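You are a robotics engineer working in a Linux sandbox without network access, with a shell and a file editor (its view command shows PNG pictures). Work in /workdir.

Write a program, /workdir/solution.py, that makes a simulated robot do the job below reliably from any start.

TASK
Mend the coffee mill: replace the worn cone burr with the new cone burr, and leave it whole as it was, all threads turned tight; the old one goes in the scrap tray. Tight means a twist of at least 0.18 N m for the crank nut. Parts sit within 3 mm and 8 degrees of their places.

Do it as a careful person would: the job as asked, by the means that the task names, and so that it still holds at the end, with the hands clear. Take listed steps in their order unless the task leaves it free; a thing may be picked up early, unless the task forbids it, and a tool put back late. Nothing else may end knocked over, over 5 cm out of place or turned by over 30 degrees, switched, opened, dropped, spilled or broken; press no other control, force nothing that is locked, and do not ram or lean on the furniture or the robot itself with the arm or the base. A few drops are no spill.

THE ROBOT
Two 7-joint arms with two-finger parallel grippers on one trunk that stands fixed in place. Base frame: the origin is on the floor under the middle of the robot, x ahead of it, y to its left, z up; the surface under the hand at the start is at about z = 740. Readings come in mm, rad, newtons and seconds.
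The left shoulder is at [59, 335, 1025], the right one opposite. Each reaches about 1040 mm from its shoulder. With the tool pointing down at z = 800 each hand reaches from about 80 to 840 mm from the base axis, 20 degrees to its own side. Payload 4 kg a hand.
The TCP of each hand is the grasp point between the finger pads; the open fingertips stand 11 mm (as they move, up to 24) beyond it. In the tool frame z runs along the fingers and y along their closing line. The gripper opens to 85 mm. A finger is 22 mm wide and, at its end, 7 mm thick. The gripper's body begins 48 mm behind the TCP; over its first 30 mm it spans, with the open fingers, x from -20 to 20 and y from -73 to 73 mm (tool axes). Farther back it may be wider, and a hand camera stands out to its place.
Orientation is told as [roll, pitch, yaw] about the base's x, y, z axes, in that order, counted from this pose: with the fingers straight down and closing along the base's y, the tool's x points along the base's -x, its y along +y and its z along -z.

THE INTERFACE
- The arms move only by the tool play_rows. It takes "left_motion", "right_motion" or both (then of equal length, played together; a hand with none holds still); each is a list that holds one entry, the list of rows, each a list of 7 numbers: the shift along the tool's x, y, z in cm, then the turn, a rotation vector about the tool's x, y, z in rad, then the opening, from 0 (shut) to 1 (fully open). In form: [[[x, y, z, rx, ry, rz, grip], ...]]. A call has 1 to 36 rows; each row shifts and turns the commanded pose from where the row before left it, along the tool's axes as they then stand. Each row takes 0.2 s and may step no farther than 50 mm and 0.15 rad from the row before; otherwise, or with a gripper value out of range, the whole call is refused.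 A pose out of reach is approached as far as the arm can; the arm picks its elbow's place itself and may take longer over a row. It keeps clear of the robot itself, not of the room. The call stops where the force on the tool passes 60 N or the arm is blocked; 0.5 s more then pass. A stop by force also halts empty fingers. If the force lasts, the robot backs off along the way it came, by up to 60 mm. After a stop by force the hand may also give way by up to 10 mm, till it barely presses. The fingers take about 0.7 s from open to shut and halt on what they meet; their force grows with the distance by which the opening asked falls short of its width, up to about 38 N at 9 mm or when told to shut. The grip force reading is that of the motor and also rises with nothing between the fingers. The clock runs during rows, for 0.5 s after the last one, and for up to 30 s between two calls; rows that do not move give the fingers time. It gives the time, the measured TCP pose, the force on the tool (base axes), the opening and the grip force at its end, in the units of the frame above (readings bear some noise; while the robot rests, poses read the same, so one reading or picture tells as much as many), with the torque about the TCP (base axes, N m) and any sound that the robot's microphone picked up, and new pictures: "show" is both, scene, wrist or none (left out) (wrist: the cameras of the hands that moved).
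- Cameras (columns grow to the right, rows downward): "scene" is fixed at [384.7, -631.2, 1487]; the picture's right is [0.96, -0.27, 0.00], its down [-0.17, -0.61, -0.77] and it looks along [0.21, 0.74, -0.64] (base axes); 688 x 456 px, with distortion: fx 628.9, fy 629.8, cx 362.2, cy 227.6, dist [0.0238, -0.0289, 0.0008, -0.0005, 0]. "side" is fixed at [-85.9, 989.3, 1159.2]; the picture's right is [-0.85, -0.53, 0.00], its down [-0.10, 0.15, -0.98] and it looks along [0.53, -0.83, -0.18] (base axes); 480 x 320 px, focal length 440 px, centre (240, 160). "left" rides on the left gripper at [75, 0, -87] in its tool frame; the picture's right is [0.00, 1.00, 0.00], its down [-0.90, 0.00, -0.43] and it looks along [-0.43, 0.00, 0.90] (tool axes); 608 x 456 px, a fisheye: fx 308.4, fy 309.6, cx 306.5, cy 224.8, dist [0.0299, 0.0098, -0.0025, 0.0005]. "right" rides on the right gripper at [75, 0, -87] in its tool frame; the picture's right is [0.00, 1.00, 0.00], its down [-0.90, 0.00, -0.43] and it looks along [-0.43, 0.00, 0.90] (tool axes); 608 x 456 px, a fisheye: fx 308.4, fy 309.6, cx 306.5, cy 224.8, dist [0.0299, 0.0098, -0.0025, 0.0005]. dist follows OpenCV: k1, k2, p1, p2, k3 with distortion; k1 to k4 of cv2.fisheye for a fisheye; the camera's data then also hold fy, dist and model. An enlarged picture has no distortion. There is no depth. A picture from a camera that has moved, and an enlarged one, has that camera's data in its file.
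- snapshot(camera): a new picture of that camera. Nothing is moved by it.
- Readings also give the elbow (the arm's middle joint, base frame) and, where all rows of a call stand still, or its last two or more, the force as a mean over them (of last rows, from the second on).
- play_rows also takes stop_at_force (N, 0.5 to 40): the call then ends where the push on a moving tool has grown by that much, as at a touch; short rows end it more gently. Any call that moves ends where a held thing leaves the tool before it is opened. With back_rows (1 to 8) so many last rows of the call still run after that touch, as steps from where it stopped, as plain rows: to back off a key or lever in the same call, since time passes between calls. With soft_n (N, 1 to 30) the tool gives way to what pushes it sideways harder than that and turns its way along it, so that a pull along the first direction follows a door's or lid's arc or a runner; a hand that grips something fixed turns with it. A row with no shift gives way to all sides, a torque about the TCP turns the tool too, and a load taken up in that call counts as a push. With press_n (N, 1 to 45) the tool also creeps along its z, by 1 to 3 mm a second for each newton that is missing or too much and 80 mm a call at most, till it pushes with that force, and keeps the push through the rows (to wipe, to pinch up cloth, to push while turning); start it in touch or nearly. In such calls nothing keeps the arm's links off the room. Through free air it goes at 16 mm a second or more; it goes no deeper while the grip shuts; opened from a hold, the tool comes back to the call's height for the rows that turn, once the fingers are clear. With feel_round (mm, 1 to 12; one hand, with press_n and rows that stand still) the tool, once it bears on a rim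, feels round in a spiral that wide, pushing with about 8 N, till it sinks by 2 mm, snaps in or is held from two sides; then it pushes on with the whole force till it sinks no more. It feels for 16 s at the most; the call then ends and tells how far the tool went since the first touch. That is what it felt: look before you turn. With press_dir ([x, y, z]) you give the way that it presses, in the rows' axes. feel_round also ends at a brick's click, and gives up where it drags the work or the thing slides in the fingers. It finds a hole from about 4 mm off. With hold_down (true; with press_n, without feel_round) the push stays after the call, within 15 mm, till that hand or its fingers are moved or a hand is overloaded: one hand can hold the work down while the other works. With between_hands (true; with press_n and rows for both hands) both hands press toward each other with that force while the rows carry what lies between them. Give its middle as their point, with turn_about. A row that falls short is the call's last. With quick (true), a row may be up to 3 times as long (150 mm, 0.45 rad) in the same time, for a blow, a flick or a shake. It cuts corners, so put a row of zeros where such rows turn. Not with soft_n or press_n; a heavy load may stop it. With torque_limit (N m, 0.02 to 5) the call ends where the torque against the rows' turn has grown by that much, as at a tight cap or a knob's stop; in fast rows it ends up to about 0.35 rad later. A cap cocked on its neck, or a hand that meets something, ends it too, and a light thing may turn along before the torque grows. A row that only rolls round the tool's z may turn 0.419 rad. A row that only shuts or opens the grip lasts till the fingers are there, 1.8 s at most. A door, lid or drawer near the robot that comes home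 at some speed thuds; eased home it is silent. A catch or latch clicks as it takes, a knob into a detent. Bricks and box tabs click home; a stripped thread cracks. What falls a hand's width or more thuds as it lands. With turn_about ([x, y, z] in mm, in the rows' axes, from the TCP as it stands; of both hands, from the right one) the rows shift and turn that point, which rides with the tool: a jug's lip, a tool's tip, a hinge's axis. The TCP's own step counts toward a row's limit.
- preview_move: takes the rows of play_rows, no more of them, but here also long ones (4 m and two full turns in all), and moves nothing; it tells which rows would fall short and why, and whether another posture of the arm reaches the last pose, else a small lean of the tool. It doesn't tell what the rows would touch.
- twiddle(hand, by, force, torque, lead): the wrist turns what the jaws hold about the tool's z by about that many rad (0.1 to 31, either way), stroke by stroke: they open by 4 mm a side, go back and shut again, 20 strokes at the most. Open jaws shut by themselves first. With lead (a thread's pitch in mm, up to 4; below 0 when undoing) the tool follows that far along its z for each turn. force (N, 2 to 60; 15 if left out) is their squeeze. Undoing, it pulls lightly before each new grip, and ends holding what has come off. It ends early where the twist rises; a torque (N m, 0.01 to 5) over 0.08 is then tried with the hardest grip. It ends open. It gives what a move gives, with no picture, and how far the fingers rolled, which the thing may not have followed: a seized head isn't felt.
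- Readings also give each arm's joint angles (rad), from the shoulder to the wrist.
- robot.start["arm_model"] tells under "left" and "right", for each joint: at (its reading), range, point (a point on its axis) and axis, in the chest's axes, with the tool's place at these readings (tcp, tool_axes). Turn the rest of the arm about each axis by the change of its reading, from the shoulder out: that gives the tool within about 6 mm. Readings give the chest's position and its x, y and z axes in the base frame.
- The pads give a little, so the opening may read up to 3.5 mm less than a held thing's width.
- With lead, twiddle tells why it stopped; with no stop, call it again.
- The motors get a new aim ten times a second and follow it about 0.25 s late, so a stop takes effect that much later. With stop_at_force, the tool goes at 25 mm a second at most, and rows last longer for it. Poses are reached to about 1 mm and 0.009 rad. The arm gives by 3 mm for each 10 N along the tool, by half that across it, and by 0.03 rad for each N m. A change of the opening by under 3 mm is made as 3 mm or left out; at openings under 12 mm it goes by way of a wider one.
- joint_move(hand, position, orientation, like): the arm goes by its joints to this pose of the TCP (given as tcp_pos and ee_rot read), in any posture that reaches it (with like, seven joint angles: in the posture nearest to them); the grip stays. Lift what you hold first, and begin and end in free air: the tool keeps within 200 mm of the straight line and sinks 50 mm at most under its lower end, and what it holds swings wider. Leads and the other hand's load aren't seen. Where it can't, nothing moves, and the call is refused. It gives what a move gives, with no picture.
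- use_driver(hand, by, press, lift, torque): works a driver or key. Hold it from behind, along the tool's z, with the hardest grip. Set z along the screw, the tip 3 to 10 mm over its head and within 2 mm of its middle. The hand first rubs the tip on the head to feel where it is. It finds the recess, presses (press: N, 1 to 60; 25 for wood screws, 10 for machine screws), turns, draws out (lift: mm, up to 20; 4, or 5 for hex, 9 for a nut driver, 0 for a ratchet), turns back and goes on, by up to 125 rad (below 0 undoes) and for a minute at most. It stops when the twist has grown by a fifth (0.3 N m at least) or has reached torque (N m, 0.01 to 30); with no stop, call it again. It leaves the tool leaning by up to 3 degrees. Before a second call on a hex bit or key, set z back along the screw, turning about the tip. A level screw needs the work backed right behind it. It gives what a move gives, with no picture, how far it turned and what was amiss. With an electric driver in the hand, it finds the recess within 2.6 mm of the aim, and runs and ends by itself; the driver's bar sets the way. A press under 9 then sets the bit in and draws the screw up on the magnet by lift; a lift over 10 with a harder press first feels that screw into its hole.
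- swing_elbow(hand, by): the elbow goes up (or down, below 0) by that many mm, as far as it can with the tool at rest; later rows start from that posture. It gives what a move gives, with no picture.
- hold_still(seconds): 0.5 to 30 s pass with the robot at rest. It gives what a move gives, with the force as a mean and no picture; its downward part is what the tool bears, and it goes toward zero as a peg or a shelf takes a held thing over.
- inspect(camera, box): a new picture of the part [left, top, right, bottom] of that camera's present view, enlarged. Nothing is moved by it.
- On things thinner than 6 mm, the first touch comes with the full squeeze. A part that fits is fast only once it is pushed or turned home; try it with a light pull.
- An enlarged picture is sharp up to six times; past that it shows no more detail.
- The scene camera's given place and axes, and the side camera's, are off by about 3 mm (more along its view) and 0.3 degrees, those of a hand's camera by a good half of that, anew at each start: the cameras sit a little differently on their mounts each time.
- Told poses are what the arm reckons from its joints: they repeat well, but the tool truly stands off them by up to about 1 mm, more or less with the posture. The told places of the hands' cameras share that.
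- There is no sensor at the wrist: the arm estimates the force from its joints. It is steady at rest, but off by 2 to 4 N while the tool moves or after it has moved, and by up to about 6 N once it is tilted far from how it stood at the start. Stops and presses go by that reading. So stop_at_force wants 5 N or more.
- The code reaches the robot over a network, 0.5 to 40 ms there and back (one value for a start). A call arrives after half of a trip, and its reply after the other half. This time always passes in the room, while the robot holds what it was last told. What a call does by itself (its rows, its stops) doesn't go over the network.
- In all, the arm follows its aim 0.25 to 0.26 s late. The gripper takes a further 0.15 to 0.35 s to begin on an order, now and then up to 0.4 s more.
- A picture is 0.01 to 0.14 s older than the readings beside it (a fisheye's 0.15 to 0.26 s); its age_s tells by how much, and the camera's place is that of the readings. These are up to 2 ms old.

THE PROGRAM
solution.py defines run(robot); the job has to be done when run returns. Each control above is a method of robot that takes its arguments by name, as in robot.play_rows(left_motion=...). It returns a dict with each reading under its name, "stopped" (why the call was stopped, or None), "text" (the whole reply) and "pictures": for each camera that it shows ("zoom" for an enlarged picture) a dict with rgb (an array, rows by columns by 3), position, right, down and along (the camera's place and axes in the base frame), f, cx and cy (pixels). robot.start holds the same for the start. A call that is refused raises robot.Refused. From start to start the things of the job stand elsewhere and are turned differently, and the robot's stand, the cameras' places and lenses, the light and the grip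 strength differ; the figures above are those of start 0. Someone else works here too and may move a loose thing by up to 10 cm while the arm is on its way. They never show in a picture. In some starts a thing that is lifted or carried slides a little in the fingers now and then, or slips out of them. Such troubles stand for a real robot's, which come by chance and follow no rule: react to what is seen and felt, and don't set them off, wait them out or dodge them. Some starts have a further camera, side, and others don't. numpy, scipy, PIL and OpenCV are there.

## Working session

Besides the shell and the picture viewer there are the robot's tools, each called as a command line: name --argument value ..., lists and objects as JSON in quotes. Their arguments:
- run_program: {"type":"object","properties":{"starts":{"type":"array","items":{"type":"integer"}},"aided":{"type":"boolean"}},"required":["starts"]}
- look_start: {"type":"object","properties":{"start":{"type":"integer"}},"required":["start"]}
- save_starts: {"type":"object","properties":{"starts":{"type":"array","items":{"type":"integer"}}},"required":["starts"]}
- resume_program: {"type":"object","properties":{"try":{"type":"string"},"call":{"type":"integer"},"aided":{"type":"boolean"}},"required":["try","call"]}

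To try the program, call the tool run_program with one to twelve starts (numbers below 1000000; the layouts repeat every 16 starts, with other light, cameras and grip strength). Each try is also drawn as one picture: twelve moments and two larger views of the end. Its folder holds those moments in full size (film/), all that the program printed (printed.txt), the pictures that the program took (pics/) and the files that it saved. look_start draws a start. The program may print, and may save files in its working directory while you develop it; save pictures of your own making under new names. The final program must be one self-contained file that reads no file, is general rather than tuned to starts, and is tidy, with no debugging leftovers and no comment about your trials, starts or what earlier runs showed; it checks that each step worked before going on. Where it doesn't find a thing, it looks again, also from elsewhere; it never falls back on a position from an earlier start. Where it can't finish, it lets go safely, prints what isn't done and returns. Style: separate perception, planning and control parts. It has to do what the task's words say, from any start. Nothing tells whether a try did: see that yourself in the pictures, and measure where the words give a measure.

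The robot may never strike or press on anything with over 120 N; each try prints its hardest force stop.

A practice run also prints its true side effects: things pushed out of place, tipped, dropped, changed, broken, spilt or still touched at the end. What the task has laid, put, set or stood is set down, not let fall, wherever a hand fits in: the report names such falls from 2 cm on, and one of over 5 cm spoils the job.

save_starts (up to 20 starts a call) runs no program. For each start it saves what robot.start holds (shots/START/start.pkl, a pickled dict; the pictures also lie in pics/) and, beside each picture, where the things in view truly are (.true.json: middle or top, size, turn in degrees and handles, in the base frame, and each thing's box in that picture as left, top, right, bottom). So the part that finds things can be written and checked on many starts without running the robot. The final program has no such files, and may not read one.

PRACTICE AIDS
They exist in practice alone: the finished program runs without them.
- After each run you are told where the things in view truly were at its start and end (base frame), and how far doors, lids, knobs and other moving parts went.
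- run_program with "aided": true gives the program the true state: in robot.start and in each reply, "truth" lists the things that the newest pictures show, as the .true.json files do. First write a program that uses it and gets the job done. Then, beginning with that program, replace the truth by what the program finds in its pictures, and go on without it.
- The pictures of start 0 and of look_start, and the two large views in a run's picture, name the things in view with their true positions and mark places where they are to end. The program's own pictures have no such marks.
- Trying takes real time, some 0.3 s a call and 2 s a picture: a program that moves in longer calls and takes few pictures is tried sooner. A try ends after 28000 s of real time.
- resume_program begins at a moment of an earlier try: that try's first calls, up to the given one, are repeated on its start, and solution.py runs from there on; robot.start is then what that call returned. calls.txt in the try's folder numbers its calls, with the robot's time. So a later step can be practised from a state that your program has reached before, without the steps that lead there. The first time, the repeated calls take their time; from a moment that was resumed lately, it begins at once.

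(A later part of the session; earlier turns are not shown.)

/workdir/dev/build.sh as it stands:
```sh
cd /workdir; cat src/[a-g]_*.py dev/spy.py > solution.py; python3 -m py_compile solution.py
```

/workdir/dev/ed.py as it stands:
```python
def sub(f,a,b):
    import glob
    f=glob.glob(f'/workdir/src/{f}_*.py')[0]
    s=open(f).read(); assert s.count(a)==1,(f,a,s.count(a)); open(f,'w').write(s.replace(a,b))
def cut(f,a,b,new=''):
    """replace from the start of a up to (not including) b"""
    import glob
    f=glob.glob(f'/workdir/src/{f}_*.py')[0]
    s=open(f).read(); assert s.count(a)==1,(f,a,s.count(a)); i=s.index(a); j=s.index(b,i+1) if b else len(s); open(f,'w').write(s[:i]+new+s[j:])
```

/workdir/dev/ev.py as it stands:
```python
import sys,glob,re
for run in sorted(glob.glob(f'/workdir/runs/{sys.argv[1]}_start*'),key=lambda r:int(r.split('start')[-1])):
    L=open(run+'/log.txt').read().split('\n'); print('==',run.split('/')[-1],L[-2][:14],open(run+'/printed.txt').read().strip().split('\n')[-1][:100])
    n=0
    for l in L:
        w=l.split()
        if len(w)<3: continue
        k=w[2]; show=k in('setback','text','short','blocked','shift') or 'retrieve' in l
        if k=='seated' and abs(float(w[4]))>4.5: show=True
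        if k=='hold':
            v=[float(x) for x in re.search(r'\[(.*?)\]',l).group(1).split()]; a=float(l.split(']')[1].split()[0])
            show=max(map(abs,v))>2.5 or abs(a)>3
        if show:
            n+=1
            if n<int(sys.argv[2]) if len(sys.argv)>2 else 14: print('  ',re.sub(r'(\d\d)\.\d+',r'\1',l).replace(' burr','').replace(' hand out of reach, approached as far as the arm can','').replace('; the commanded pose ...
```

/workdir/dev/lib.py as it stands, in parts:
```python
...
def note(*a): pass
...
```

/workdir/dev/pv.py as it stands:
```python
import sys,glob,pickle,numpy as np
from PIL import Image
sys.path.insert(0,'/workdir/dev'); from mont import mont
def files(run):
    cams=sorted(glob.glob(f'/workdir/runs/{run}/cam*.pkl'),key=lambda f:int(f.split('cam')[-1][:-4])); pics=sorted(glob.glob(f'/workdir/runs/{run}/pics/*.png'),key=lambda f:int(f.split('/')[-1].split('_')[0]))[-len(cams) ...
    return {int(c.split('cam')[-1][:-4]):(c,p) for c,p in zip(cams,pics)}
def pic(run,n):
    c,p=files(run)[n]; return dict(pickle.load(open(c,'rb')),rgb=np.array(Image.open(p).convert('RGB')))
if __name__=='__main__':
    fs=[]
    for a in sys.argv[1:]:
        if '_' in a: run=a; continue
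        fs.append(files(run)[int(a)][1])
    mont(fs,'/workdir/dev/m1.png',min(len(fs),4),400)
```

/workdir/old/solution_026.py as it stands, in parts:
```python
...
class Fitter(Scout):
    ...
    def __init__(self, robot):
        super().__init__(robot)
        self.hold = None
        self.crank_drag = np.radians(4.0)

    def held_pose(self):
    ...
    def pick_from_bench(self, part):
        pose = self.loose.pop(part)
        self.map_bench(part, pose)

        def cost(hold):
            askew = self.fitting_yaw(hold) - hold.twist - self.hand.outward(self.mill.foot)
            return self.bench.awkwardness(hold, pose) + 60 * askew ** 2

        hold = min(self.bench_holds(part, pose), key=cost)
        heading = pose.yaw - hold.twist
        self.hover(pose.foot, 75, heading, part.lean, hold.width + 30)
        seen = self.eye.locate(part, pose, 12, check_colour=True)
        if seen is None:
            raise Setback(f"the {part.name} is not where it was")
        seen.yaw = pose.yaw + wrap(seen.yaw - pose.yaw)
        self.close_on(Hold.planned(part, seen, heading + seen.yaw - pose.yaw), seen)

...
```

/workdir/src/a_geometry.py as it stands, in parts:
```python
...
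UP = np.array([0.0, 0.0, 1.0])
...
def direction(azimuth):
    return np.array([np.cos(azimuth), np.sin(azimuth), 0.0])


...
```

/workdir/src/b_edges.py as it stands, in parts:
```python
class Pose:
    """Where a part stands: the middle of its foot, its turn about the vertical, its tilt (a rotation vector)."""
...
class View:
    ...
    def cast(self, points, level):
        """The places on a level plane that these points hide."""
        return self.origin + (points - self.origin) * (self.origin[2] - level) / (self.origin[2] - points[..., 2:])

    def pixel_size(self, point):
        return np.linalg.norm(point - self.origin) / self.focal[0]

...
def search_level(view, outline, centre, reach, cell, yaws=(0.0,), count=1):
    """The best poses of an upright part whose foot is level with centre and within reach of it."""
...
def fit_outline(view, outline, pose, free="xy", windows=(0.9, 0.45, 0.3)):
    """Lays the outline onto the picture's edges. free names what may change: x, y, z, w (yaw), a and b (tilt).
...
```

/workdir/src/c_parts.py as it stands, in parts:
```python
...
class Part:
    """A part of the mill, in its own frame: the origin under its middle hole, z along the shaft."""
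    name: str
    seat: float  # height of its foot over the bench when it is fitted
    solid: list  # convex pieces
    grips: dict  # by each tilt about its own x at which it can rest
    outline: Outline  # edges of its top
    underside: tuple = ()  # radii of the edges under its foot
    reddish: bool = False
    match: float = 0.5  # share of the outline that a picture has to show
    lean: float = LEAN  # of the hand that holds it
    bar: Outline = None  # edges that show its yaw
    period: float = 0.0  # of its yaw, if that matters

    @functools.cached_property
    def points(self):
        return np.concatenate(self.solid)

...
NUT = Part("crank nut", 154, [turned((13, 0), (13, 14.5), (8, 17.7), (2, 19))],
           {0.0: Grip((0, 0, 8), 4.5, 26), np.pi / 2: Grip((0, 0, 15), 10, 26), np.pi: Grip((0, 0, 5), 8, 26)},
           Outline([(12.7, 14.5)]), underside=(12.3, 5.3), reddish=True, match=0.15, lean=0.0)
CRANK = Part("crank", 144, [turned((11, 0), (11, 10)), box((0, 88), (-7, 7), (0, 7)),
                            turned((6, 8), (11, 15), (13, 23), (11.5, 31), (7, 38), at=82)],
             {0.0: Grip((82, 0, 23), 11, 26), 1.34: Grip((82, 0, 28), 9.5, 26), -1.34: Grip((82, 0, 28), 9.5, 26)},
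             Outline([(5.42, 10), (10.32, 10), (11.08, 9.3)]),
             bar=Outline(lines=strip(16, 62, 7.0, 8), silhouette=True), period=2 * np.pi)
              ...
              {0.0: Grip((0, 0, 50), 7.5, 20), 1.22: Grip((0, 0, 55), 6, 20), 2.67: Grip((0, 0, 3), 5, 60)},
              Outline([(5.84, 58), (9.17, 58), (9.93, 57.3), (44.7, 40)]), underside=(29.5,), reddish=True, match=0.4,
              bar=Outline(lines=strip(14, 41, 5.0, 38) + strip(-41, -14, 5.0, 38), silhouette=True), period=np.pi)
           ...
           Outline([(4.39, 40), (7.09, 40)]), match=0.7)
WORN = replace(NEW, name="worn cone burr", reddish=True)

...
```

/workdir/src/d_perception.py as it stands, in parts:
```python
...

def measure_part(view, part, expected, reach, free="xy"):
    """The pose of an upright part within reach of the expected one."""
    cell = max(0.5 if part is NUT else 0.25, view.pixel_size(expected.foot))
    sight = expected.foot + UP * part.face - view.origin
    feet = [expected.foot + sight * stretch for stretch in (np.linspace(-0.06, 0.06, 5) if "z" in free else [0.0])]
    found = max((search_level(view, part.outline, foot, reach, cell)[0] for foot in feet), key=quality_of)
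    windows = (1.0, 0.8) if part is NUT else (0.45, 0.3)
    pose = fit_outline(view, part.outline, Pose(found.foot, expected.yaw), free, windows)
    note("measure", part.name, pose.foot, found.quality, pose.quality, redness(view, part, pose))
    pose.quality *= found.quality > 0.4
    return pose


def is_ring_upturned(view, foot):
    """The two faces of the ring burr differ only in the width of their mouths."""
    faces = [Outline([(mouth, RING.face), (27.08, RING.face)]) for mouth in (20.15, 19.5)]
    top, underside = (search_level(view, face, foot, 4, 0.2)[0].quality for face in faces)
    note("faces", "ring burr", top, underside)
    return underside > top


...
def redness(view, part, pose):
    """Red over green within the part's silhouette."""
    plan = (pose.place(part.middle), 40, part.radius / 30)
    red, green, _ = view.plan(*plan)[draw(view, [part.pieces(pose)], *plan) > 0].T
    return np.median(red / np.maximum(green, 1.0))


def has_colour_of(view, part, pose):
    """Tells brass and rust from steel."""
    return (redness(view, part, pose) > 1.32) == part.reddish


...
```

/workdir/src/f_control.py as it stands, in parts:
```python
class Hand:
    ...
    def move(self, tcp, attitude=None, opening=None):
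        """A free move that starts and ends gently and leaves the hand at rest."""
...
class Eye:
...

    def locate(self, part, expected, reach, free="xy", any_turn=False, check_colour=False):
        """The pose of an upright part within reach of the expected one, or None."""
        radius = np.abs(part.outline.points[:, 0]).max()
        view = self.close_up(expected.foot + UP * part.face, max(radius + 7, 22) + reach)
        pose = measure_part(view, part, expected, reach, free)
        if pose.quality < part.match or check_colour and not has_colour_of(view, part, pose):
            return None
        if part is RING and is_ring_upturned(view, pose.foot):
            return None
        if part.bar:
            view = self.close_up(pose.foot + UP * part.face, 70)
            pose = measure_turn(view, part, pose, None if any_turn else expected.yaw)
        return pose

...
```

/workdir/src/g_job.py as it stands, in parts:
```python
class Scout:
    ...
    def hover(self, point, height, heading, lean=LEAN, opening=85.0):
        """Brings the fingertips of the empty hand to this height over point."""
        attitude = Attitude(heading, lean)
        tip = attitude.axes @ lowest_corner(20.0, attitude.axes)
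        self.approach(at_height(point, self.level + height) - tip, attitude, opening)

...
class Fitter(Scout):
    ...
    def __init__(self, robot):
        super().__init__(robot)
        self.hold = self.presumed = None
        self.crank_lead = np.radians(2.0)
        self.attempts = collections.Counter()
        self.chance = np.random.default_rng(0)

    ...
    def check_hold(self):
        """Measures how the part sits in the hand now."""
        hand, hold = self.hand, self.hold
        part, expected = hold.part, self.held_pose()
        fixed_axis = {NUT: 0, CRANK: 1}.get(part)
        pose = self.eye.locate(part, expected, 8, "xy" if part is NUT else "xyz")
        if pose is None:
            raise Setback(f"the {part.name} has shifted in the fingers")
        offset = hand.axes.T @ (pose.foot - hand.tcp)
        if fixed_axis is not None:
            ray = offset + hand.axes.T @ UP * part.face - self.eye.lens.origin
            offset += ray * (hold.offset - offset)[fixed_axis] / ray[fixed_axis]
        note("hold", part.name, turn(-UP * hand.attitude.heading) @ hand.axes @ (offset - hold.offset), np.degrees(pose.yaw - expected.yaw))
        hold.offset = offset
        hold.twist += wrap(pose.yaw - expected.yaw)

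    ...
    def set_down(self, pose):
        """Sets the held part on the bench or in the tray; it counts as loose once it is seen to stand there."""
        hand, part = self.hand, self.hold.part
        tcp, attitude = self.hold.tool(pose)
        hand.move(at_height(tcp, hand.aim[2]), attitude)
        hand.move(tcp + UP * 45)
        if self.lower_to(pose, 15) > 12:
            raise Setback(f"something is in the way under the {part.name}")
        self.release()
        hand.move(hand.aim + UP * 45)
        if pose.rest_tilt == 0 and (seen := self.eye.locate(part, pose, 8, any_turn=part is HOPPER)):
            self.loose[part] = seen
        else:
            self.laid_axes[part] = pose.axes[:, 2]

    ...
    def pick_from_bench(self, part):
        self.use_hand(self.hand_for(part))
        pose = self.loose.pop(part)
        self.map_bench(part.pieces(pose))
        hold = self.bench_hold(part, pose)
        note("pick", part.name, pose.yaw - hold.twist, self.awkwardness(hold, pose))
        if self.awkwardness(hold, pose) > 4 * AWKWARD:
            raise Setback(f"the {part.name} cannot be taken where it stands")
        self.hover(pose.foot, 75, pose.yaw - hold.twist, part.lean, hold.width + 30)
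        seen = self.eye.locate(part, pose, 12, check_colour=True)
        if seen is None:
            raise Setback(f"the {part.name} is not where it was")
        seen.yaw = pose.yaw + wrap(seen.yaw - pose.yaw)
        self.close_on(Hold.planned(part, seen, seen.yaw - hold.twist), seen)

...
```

run_program --starts '[5,11,12,2]' --aided true

```text
start 5: the program ran to its end; ended at 1039 s after 335 calls; force stops 0; side effects: none; picture: runs/036_start5/film.png
truly, at the start (base frame, mm): coffee mill middle [669.0, 15.0, 822.0], turned -52.0 degrees; cone burr middle [520.0, -127.0, 760.0], turned 49.0 degrees; ring burr middle [669.0, 15.0, 820.0], turned -52.0 degrees; mill hopper middle [669.0, 15.0, 855.0], turned -52.0 degrees; mill crank middle [695.0, -18.0, 903.0], turned -52.0 degrees; crank nut middle [669.0, 15.0, 903.0], turned -52.0 degrees; worn cone burr middle [669.0, 15.0, 826.0], turned -52.0 degrees; scrap tray top [496.0, -8.0, 744.0], turned 1.0 degrees; valve needle middle [611.0, 231.0, 798.0], turned -90.0 degrees; upper post middle [611.0, 278.0, 811.0], turned -90.0 degrees; upper post middle [611.0, 324.0, 811.0], turned -90.0 degrees; lower post middle [611.0, 370.0, 818.0], turned -90.0 degrees; tower shelf middle [511.0, 324.0, 760.0], turned -90.0 degrees; tower shelf middle [421.0, 324.0, 760.0], turned -90.0 degrees; shelf rest middle [466.0, 324.0, 747.0], turned -90.0 degrees; lower post middle [611.0, 416.0, 818.0], turned -90.0 degrees
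truly, at the end (base frame, mm): coffee mill middle [669.0, 15.0, 822.0], turned -52.0 degrees; cone burr middle [669.0, 15.0, 826.0], turned 67.0 degrees; ring burr middle [668.0, 15.0, 820.0], turned -56.0 degrees; mill hopper middle [668.0, 15.0, 855.0], turned -51.0 degrees; mill crank middle [692.0, -19.0, 903.0], turned -56.0 degrees; crank nut middle [669.0, 15.0, 903.0], turned -63.0 degrees; worn cone burr middle [501.0, -8.0, 764.0], turned -61.0 degrees; scrap tray top [496.0, -8.0, 744.0], turned 0.0 degrees; scrap tray middle [496.0, -8.0, 750.0], turned 0.0 degrees; valve needle middle [611.0, 231.0, 798.0], turned -90.0 degrees; piston seal middle [531.0, -221.0, 744.0], turned -90.0 degrees; spare group head middle [606.0, -486.0, 819.0], turned -90.0 degrees; upper post middle [611.0, 278.0, 811.0], turned -90.0 degrees; spacer ring middle [621.0, -221.0, 744.0], turned -90.0 degrees; piston middle [716.0, -221.0, 804.0], turned -90.0 degrees; upper post middle [611.0, 324.0, 811.0], turned -90.0 degrees
The mill is mended.

start 11: the program ran to its end; ended at 975 s after 303 calls; force stops 0; side effects: none; picture: runs/036_start11/film.png
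truly, at the start (base frame, mm): coffee mill middle [703.0, -85.0, 822.0], turned -103.0 degrees; cone burr middle [567.0, 59.0, 760.0], turned -5.0 degrees; ring burr middle [703.0, -85.0, 820.0], turned -103.0 degrees; mill hopper middle [703.0, -85.0, 855.0], turned -103.0 degrees; mill crank middle [693.0, -126.0, 903.0], turned -103.0 degrees; crank nut middle [703.0, -85.0, 903.0], turned -103.0 degrees; worn cone burr middle [703.0, -85.0, 826.0], turned -103.0 degrees; scrap tray top [528.0, -76.0, 744.0], turned -69.0 degrees; piston seal middle [581.0, -306.0, 744.0], turned -90.0 degrees; piston seal middle [581.0, -221.0, 744.0], turned -90.0 degrees; piston collar middle [671.0, -306.0, 748.0], turned -90.0 degrees; scrap tray middle [528.0, -76.0, 750.0], turned -69.0 degrees; spacer ring middle [671.0, -221.0, 744.0], turned -90.0 degrees; spare group head middle [656.0, -486.0, 819.0], turned -90.0 degrees; dome nut middle [391.0, 284.0, 749.0], turned -90.0 degrees; cylinder liner middle [766.0, -311.0, 772.0], turned -90.0 degrees
truly, at the end (base frame, mm): coffee mill middle [703.0, -85.0, 822.0], turned -103.0 degrees; cone burr middle [703.0, -85.0, 826.0], turned -22.0 degrees; ring burr middle [703.0, -85.0, 820.0], turned -104.0 degrees; mill hopper middle [702.0, -85.0, 855.0], turned -104.0 degrees; mill crank middle [690.0, -125.0, 903.0], turned -108.0 degrees; crank nut middle [703.0, -85.0, 903.0], turned -130.0 degrees; worn cone burr middle [530.0, -74.0, 764.0], turned -94.0 degrees; scrap tray top [528.0, -76.0, 744.0], turned -69.0 degrees; scrap tray middle [528.0, -76.0, 750.0], turned -69.0 degrees; valve needle middle [661.0, 231.0, 798.0], turned -90.0 degrees; piston seal middle [581.0, -221.0, 744.0], turned -90.0 degrees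; dome nut middle [391.0, 364.0, 749.0], turned -90.0 degrees; lower post middle [661.0, 416.0, 818.0], turned -90.0 degrees; tower base middle [586.0, 584.0, 761.0], turned -90.0 degrees; tower shelf middle [471.0, 324.0, 760.0], turned -90.0 degrees; lower post middle [661.0, 370.0, 818.0], turned -90.0 degrees
The mill is mended.

start 12: the program ran to its end; ended at 1063 s after 304 calls; force stops 0; side effects: none; picture: runs/036_start12/film.png
truly, at the start (base frame, mm): coffee mill middle [685.0, -74.0, 822.0], turned -81.0 degrees; cone burr middle [575.0, 76.0, 760.0], turned 50.0 degrees; ring burr middle [685.0, -74.0, 820.0], turned -81.0 degrees; mill hopper middle [685.0, -74.0, 855.0], turned -81.0 degrees; mill crank middle [692.0, -116.0, 903.0], turned -81.0 degrees; crank nut middle [685.0, -74.0, 903.0], turned -81.0 degrees; worn cone burr middle [685.0, -74.0, 826.0], turned -81.0 degrees; scrap tray top [525.0, -121.0, 744.0], turned -79.0 degrees; piston seal middle [581.0, -306.0, 744.0], turned -90.0 degrees; valve needle middle [661.0, 231.0, 798.0], turned -90.0 degrees; dome nut middle [391.0, 284.0, 749.0], turned -90.0 degrees; piston seal middle [581.0, -221.0, 744.0], turned -90.0 degrees; tower shelf middle [471.0, 324.0, 760.0], turned -90.0 degrees; upper post middle [661.0, 278.0, 811.0], turned -90.0 degrees; scrap tray middle [525.0, -121.0, 750.0], turned -79.0 degrees; shelf rest middle [516.0, 324.0, 747.0], turned -90.0 degrees
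truly, at the end (base frame, mm): coffee mill middle [685.0, -74.0, 822.0], turned -81.0 degrees; cone burr middle [685.0, -74.0, 826.0], turned 43.0 degrees; ring burr middle [686.0, -73.0, 820.0], turned -79.0 degrees; mill hopper middle [685.0, -73.0, 855.0], turned -81.0 degrees; mill crank middle [690.0, -115.0, 903.0], turned -84.0 degrees; crank nut middle [685.0, -74.0, 903.0], turned 33.0 degrees; worn cone burr middle [529.0, -119.0, 764.0], turned -86.0 degrees; scrap tray top [525.0, -121.0, 744.0], turned -79.0 degrees; scrap tray middle [525.0, -121.0, 750.0], turned -79.0 degrees; valve needle middle [661.0, 231.0, 798.0], turned -90.0 degrees; piston seal middle [581.0, -221.0, 744.0], turned -90.0 degrees; dome nut middle [391.0, 364.0, 749.0], turned -90.0 degrees; lower post middle [661.0, 416.0, 818.0], turned -90.0 degrees; tower base middle [586.0, 584.0, 761.0], turned -90.0 degrees; tower shelf middle [471.0, 324.0, 760.0], turned -90.0 degrees; lower post middle [661.0, 370.0, 818.0], turned -90.0 degrees
The mill is mended.

start 2: the program ran to its end; ended at 1003 s after 309 calls; force stops 0; side effects: none; picture: runs/036_start2/film.png
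truly, at the start (base frame, mm): coffee mill middle [641.0, 39.0, 822.0], turned -69.0 degrees; cone burr middle [500.0, -150.0, 760.0], turned 129.0 degrees; ring burr middle [641.0, 39.0, 820.0], turned -69.0 degrees; mill hopper middle [641.0, 39.0, 855.0], turned -69.0 degrees; mill crank middle [656.0, 0.0, 903.0], turned -69.0 degrees; crank nut middle [641.0, 39.0, 903.0], turned -69.0 degrees; worn cone burr middle [641.0, 39.0, 826.0], turned -69.0 degrees; scrap tray top [485.0, -6.0, 744.0], turned 98.0 degrees; valve needle middle [611.0, 231.0, 798.0], turned -90.0 degrees; piston seal middle [531.0, -221.0, 744.0], turned -90.0 degrees; upper post middle [611.0, 278.0, 811.0], turned -90.0 degrees; tower shelf middle [421.0, 324.0, 760.0], turned -90.0 degrees; dome nut middle [341.0, 284.0, 749.0], turned -90.0 degrees; scrap tray middle [485.0, -6.0, 750.0], turned 98.0 degrees; piston seal middle [531.0, -306.0, 744.0], turned -90.0 degrees; upper post middle [611.0, 324.0, 811.0], turned -90.0 degrees
truly, at the end (base frame, mm): coffee mill middle [641.0, 39.0, 822.0], turned -69.0 degrees; cone burr middle [641.0, 39.0, 826.0], turned 149.0 degrees; ring burr middle [641.0, 40.0, 820.0], turned -68.0 degrees; mill hopper middle [641.0, 39.0, 855.0], turned -69.0 degrees; mill crank middle [654.0, 0.0, 903.0], turned -73.0 degrees; crank nut middle [641.0, 39.0, 903.0], turned -101.0 degrees; worn cone burr middle [488.0, -5.0, 764.0], turned -80.0 degrees; scrap tray top [485.0, -6.0, 744.0], turned 98.0 degrees; scrap tray middle [485.0, -6.0, 750.0], turned 98.0 degrees; valve needle middle [611.0, 231.0, 798.0], turned -90.0 degrees; piston seal middle [531.0, -221.0, 744.0], turned -90.0 degrees; spare group head middle [606.0, -486.0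, 819.0], turned -90.0 degrees; upper post middle [611.0, 278.0, 811.0], turned -90.0 degrees; spacer ring middle [621.0, -221.0, 744.0], turned -90.0 degrees; piston middle [716.0, -221.0, 804.0], turned -90.0 degrees; upper post middle [611.0, 324.0, 811.0], turned -90.0 degrees
The mill is mended.
```

```bash
cd /workdir; python3 dev/ev.py 036 10;  grep -h "seated crank" runs/036*/log.txt | cut -c1-80
```

```text
== 036_start2 309 1003s end  The mill is mended.
   94 403s hold crank [0.35 0.01 -2.85] -0.24  <T 656 1 z914 y-69 t0>
   205 618s text feel_round the left tool went since the first touch: [-1.8, 1.0, -6.2] / stopped in row 3 (left hand): it sank and bears again, or is he
== 036_start5 335 1039s end  The mill is mended.
   91 384s hold crank [0.16 -0.00 -4.09] -0.21  <T 694 -18 z914 y-52 t0>
   140 482s STEP ring retrieve  <T 602 -124 z740 y-59 t0>
   155 500s shift ring left [600 -123 774] [-0.57 0.66 -0.00] True 2.04  <T 602 -124 z740 y-59 t0>
   232 652s text feel_round the left tool went since the first touch: [-1.4, 0.9, -5.3] / stopped in row 3 (left hand): it sank and bears again, or is he
== 036_start11 303 975s end  The mill is mended.
   94 400s hold crank [0.94 -0.00 -2.97] -0.68  <T 693 -125 z913 y-104 t1>
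   227 649s text feel_round the right tool went since the first touch: [-0.8, -1.0, -0.2] / stopped in row 3 (right hand): it sank and bears again, or is
   301 970s seated crank -4.91  <T 690 -125 z884 y-108 t0>
== 036_start12 304 1063s end  The mill is mended.
   211 702s text feel_round the right tool went since the first touch: [-1.2, -0.5, -6.4] / stopped in row 3 (right hand): it sank and bears again, or is
301 970s seated crank -4.91  <T 690 -125 z884 y-108 t0>
302 1059s seated crank -3.18  <T 690 -115 z884 y-84 t0>
307 999s seated crank -3.23  <T 654 0 z884 y-73 t0>
333 1035s seated crank -4.08  <T 692 -19 z884 y-56 t0>
```

```bash
cd /workdir; awk '$1>=138 && $1<=175' runs/036_start5/log.txt | grep -E "measure|faces|recog|STEP" | sed -E 's/ burr//g; s/ [0-9]+s / /' | cut -c1-120; grep -h "measure ring" runs/03[2-6]*/log.txt | awk '$8+0>0{print $10}' | sort -n | head -12 | tr '\n' ' '; python3 dev/pv.py 036_start5 140
```

```text
140 measure ring [602.30 -125.01 740.33] 0.95 0.48 1.06  <T 602 -124 z740 y-59 t0>
140 STEP ring retrieve  <T 602 -124 z740 y-59 t0>
145 recognise ring [669.70 14.56 815.33] [685.56 -18.11 815.33] 216.58 90.00 0.32 1.35  <T 602 -124 z740 y-59 t0>
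148 faces ring 0.96 0.71  <T 602 -124 z740 y-59 t0>
148 recognise ring [606.00 -140.00 740.33] [604.13 -124.13 740.33] 0.00 0.00 0.82 1.06  <T 602 -124 z740 y-59 t0>
149 faces ring 0.95 0.70  <T 602 -124 z740 y-59 t0>
149 recognise ring [620.00 -94.00 740.33] [604.13 -123.87 740.33] 0.00 0.00 0.82 1.06  <T 602 -124 z740 y-59 t0>
152 faces ring 0.95 0.62  <T 602 -124 z740 y-59 t0>
152 recognise ring [604.13 -124.13 740.33] [603.20 -125.07 740.33] 0.00 0.00 0.89 1.06  <T 602 -124 z740 y-59 t0>
153 measure ring [603.31 -124.99 740.33] 0.94 0.46 1.06  <T 602 -124 z740 y-59 t0>
169 measure ring [362.43 -136.14 740.33] 0.94 0.68 1.06  <T 363 -135 z740 y-84 t0>
169 faces ring 0.97 0.62  <T 363 -135 z740 y-84 t0>
169 STEP worn cone take_off  <T 669 15 z806 y-52 t0>
0.46 0.48 0.56 0.57 0.65 0.65 0.67 0.68 0.69 0.71 0.71 0.72 
```

View /workdir/dev/m1.png

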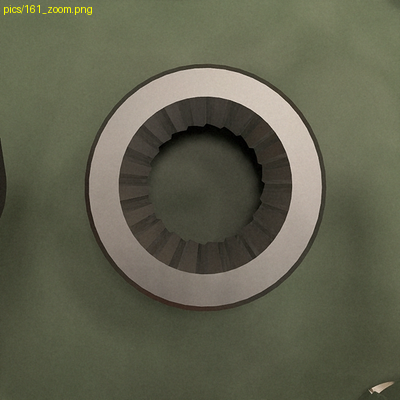

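```bash
cd /workdir; cat > dev/q.py <<'E'
import glob,re,sys,collections,numpy as np
Q=collections.defaultdict(list)
for f in glob.glob(f'/workdir/runs/{sys.argv[1]}_start*/log.txt'):
    if '033_start11' in f or '032_start5' in f: continue
    for l in open(f):
        m=re.match(r'(\d+) \d+s (measure|shaft|mill|rim|turn|tray|calibrate) ([a-z ]*?) ?(\[[^]]*\])? ?([-\d. ]+)',l)
        if m:
            v=[float(x) for x in m[5].split()]; Q[m[2]+' '+m[3]].append(v)
for k,v in sorted(Q.items()):
    v=np.array(v); v=v[:,1:] if k.startswith(('mill','turn')) else v
    print(k,len(v),*[f"[{' '.join(f'{x:.2f}' for x in np.sort(c)[:4])} ~{np.median(c):.2f} ^{c.max():.2f}]" for c in v.T])
E
python3 dev/q.py '03[1-6]'
```

```text
calibrate  27 [0.90 0.94 0.95 0.95 ~0.97 ^0.99]Traceback (most recent call last):
  File "/workdir/dev/q.py", line 10, in <module>
    v=np.array(v); v=v[:,1:] if k.startswith(('mill','turn')) else v
ValueError: setting an array element with a sequence. The requested array has an inhomogeneous shape after 1 dimensions. The detected shape was (145,) + inhomogeneous part.
```

```bash
cd /workdir; sed -i "s/Q\[m\[2\]+' '+m\[3\]\].append(v)/Q[m[2]+' '+m[3]].append(v) if v else 0/; s/(\[a-z \]\*?) ?(/([a-z ]*)(/" dev/q.py; python3 dev/q.py '03[1-6]'
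```

```text
calibrate  27 [0.90 0.94 0.95 0.95 ~0.97 ^0.99]
measure crank  85 [0.36 0.59 0.61 0.62 ~0.83 ^0.94] [0.30 0.35 0.71 0.73 ~0.84 ^0.99] [1.02 1.03 1.03 1.04 ~1.10 ^1.21]
measure crank nut  60 [0.60 0.61 0.62 0.62 ~0.79 ^0.91] [0.29 0.31 0.32 0.32 ~0.41 ^0.59] [1.33 1.35 1.36 1.36 ~1.45 ^1.60]
measure hopper  64 [0.69 0.70 0.71 0.71 ~0.79 ^0.85] [0.56 0.58 0.59 0.59 ~0.66 ^0.86] [1.11 1.11 1.13 1.13 ~1.34 ^1.66]
measure new cone burr  58 [0.01 0.03 0.54 0.54 ~0.96 ^1.00] [0.17 0.29 0.40 0.43 ~1.00 ^1.00] [0.88 0.89 0.89 0.89 ~0.96 ^1.71]
measure ring burr  75 [0.73 0.75 0.77 0.78 ~0.90 ^0.98] [0.46 0.48 0.56 0.57 ~0.93 ^0.98] [1.00 1.00 1.00 1.00 ~1.07 ^1.18]
measure worn cone burr  32 [0.57 0.60 0.61 0.63 ~0.70 ^0.87] [0.75 0.80 0.83 0.85 ~0.92 ^1.00] [1.44 1.44 1.44 1.45 ~1.66 ^1.92]
mill  286 [0.87 0.88 0.88 0.88 ~0.95 ^0.97] [0.48 0.51 0.52 0.52 ~0.69 ^0.99]
rim  16 [0.47 0.49 0.49 0.53 ~0.65 ^0.80]
shaft  146 [0.74 0.74 0.76 0.76 ~0.90 ^0.98] [0.62 0.63 0.64 0.65 ~0.93 ^1.00]
tray  48 [0.94 0.94 0.94 0.94 ~0.96 ^0.97] [1.96 1.97 2.06 2.06 ~2.44 ^2.81]
turn crank  127 [0.13 0.15 0.15 0.16 ~0.54 ^0.95] [0.10 0.11 0.12 0.14 ~0.35 ^0.93]
turn hopper  96 [0.18 0.19 0.20 0.21 ~0.58 ^0.95] [0.19 0.19 0.20 0.21 ~0.36 ^0.74]
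```

```bash
cd /workdir; cat > dev/q2.py <<'E'
import glob,re,sys,numpy as np
rows=[]
for f in glob.glob(f'/workdir/runs/{sys.argv[1]}_start*/log.txt'):
    if '033_start11' in f or '032_start5' in f: continue
    for l in open(f):
        m=re.match(r'(\d+) \d+s turn (\w+) (\S+) (\S+) (\S+) +<T \S+ \S+ z(\S+) y(\S+) t(\S+)>',l)
        if m:
            per=360 if m[2]=='crank' else 180; e=(float(m[3])-float(m[7])+per/2)%per-per/2
            rows.append((m[2],round(e,1),float(m[4]),float(m[5]),m[6],m[8],f.split('/')[-2],m[1]))
for p in('crank','hopper'):
    r=[x for x in rows if x[0]==p]; print(p,len(r),np.std([x[1] for x in r]))
    for x in sorted(r,key=lambda x:-abs(x[1]))[:4]+sorted(r,key=lambda x:x[2])[:3]: print('  ',*x)
E
python3 dev/q2.py '03[1-6]'; grep -h "measure new" runs/03[1-6]*/log.txt | awk '$11>0.7{print $12}' | sort -n | tail -5 | tr '\n' ' '
```

```text
crank 127 1.2492343739959457
   crank 12.7 0.15 0.17 740 0 033_start14 99
   crank 2.3 0.82 0.33 871 9 032_start1 87
   crank -1.9 0.58 0.24 883 1 032_start15 276
   crank -1.7 0.51 0.1 740 0 032_start10 227
   crank -0.4 0.13 0.3 740 0 036_start5 98
   crank 12.7 0.15 0.17 740 0 033_start14 99
   crank 0.6 0.15 0.24 740 0 031_start1 123
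hopper 96 0.4817457763754194
   hopper 1.5 0.31 0.25 915 0 031_start6 232
   hopper 1.1 0.22 0.24 916 0 032_start10 213
   hopper -1.0 0.25 0.24 915 0 032_start9 214
   hopper 1.0 0.52 0.31 826 0 033_start12 14
   hopper -0.5 0.18 0.21 914 0 032_start10 111
   hopper -0.1 0.19 0.28 916 0 036_start11 221
   hopper 0.5 0.2 0.23 913 0 036_start11 115
1.16 1.16 1.17 1.19 1.19 
```

```bash
cd /workdir; python3 dev/pv.py 033_start14 99 036_start5 98 032_start10 227
```

```text
(no output)
```

View /workdir/dev/m1.png

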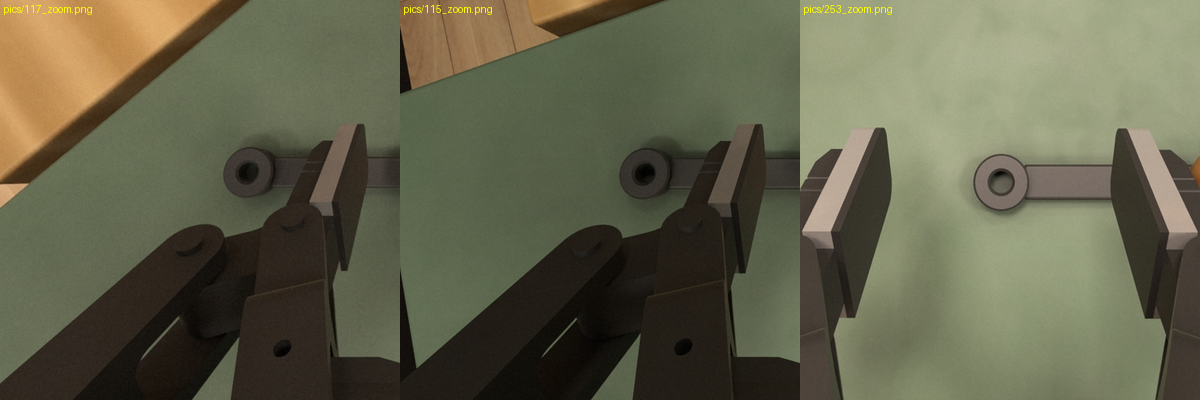

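```bash
cd /workdir/dev; python3 - <<'E'
from ed import *
sub('c','    reddish: bool = False\n','    redness: tuple = (0.0, 1.4)  # range of red over green in its colour\n')
sub('c','underside=(12.3, 5.3), reddish=True,','underside=(12.3, 5.3), redness=(1.2, 9.0),')
sub('c','underside=(29.5,), reddish=True, match=0.4,','underside=(29.5,), redness=(1.0, 9.0), match=0.4,')
sub('c','name="worn cone burr", reddish=True)','name="worn cone burr", redness=(1.28, 9.0))')
sub('d','''    return (redness(view, part, pose) > 1.32) == part.reddish''','''    return part.redness[0] < redness(view, part, pose) < part.redness[1]''')
cut('d','def measure_part(','def is_ring_upturned(','''def measure_part(view, part, expected, reach, any_height=False):
    """The pose of an upright part within reach of the expected one."""
    cell = max(0.5 if part is NUT else 0.25, view.pixel_size(expected.foot))
    sight = expected.foot + UP * part.face - view.origin
    feet = [expected.foot + sight * stretch for stretch in (np.linspace(-0.06, 0.06, 5) if any_height else [0.0])]
    found = max((search_level(view, part.outline, foot, reach, cell)[0] for foot in feet), key=quality_of)
    free, windows = ("xy", (1.0, 0.8)) if part is NUT else ("xyz", (0.45, 0.3))
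    pose = fit_outline(view, part.outline, Pose(found.foot, expected.yaw), free, windows)
    note("measure", part.name, pose.foot, found.quality, pose.quality, redness(view, part, pose))
    pose.quality *= found.quality > 0.4
    if not any_height:
        pose.foot = view.cast(pose.foot + UP * part.face, expected.foot[2] + part.face) - UP * part.face
    return pose


''')
sub('f','reach, free="xy", any_turn=False,','reach, any_height=False, any_turn=False,')
sub('f','expected, reach, free)','expected, reach, any_height)')
sub('g','''8, "xy" if part is NUT else "xyz")''','''8, any_height=part is not NUT)''')
sub('g','''        hand.move(hand.aim + UP * 45)
        if pose.rest_tilt''','''        hand.move(hand.aim + UP * 45)
        if part is CRANK:
            hand.move(hand.aim - direction(attitude.heading) * 30)
        if pose.rest_tilt''')
sub('g','''        self.hover(pose.foot, 75, pose.yaw - hold.twist, part.lean, hold.width + 30)''','''        heading = pose.yaw - hold.twist
        self.hover(pose.foot - direction(heading) * 30 * (part is CRANK), 75, heading, part.lean, hold.width + 30)''')
sub('g','np.radians(2.0)\n        self.attempts','np.radians(4.0)\n        self.attempts')
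E
cd ..; sh dev/build.sh; cp -r src old/src_037
```

```text
(no output)
```

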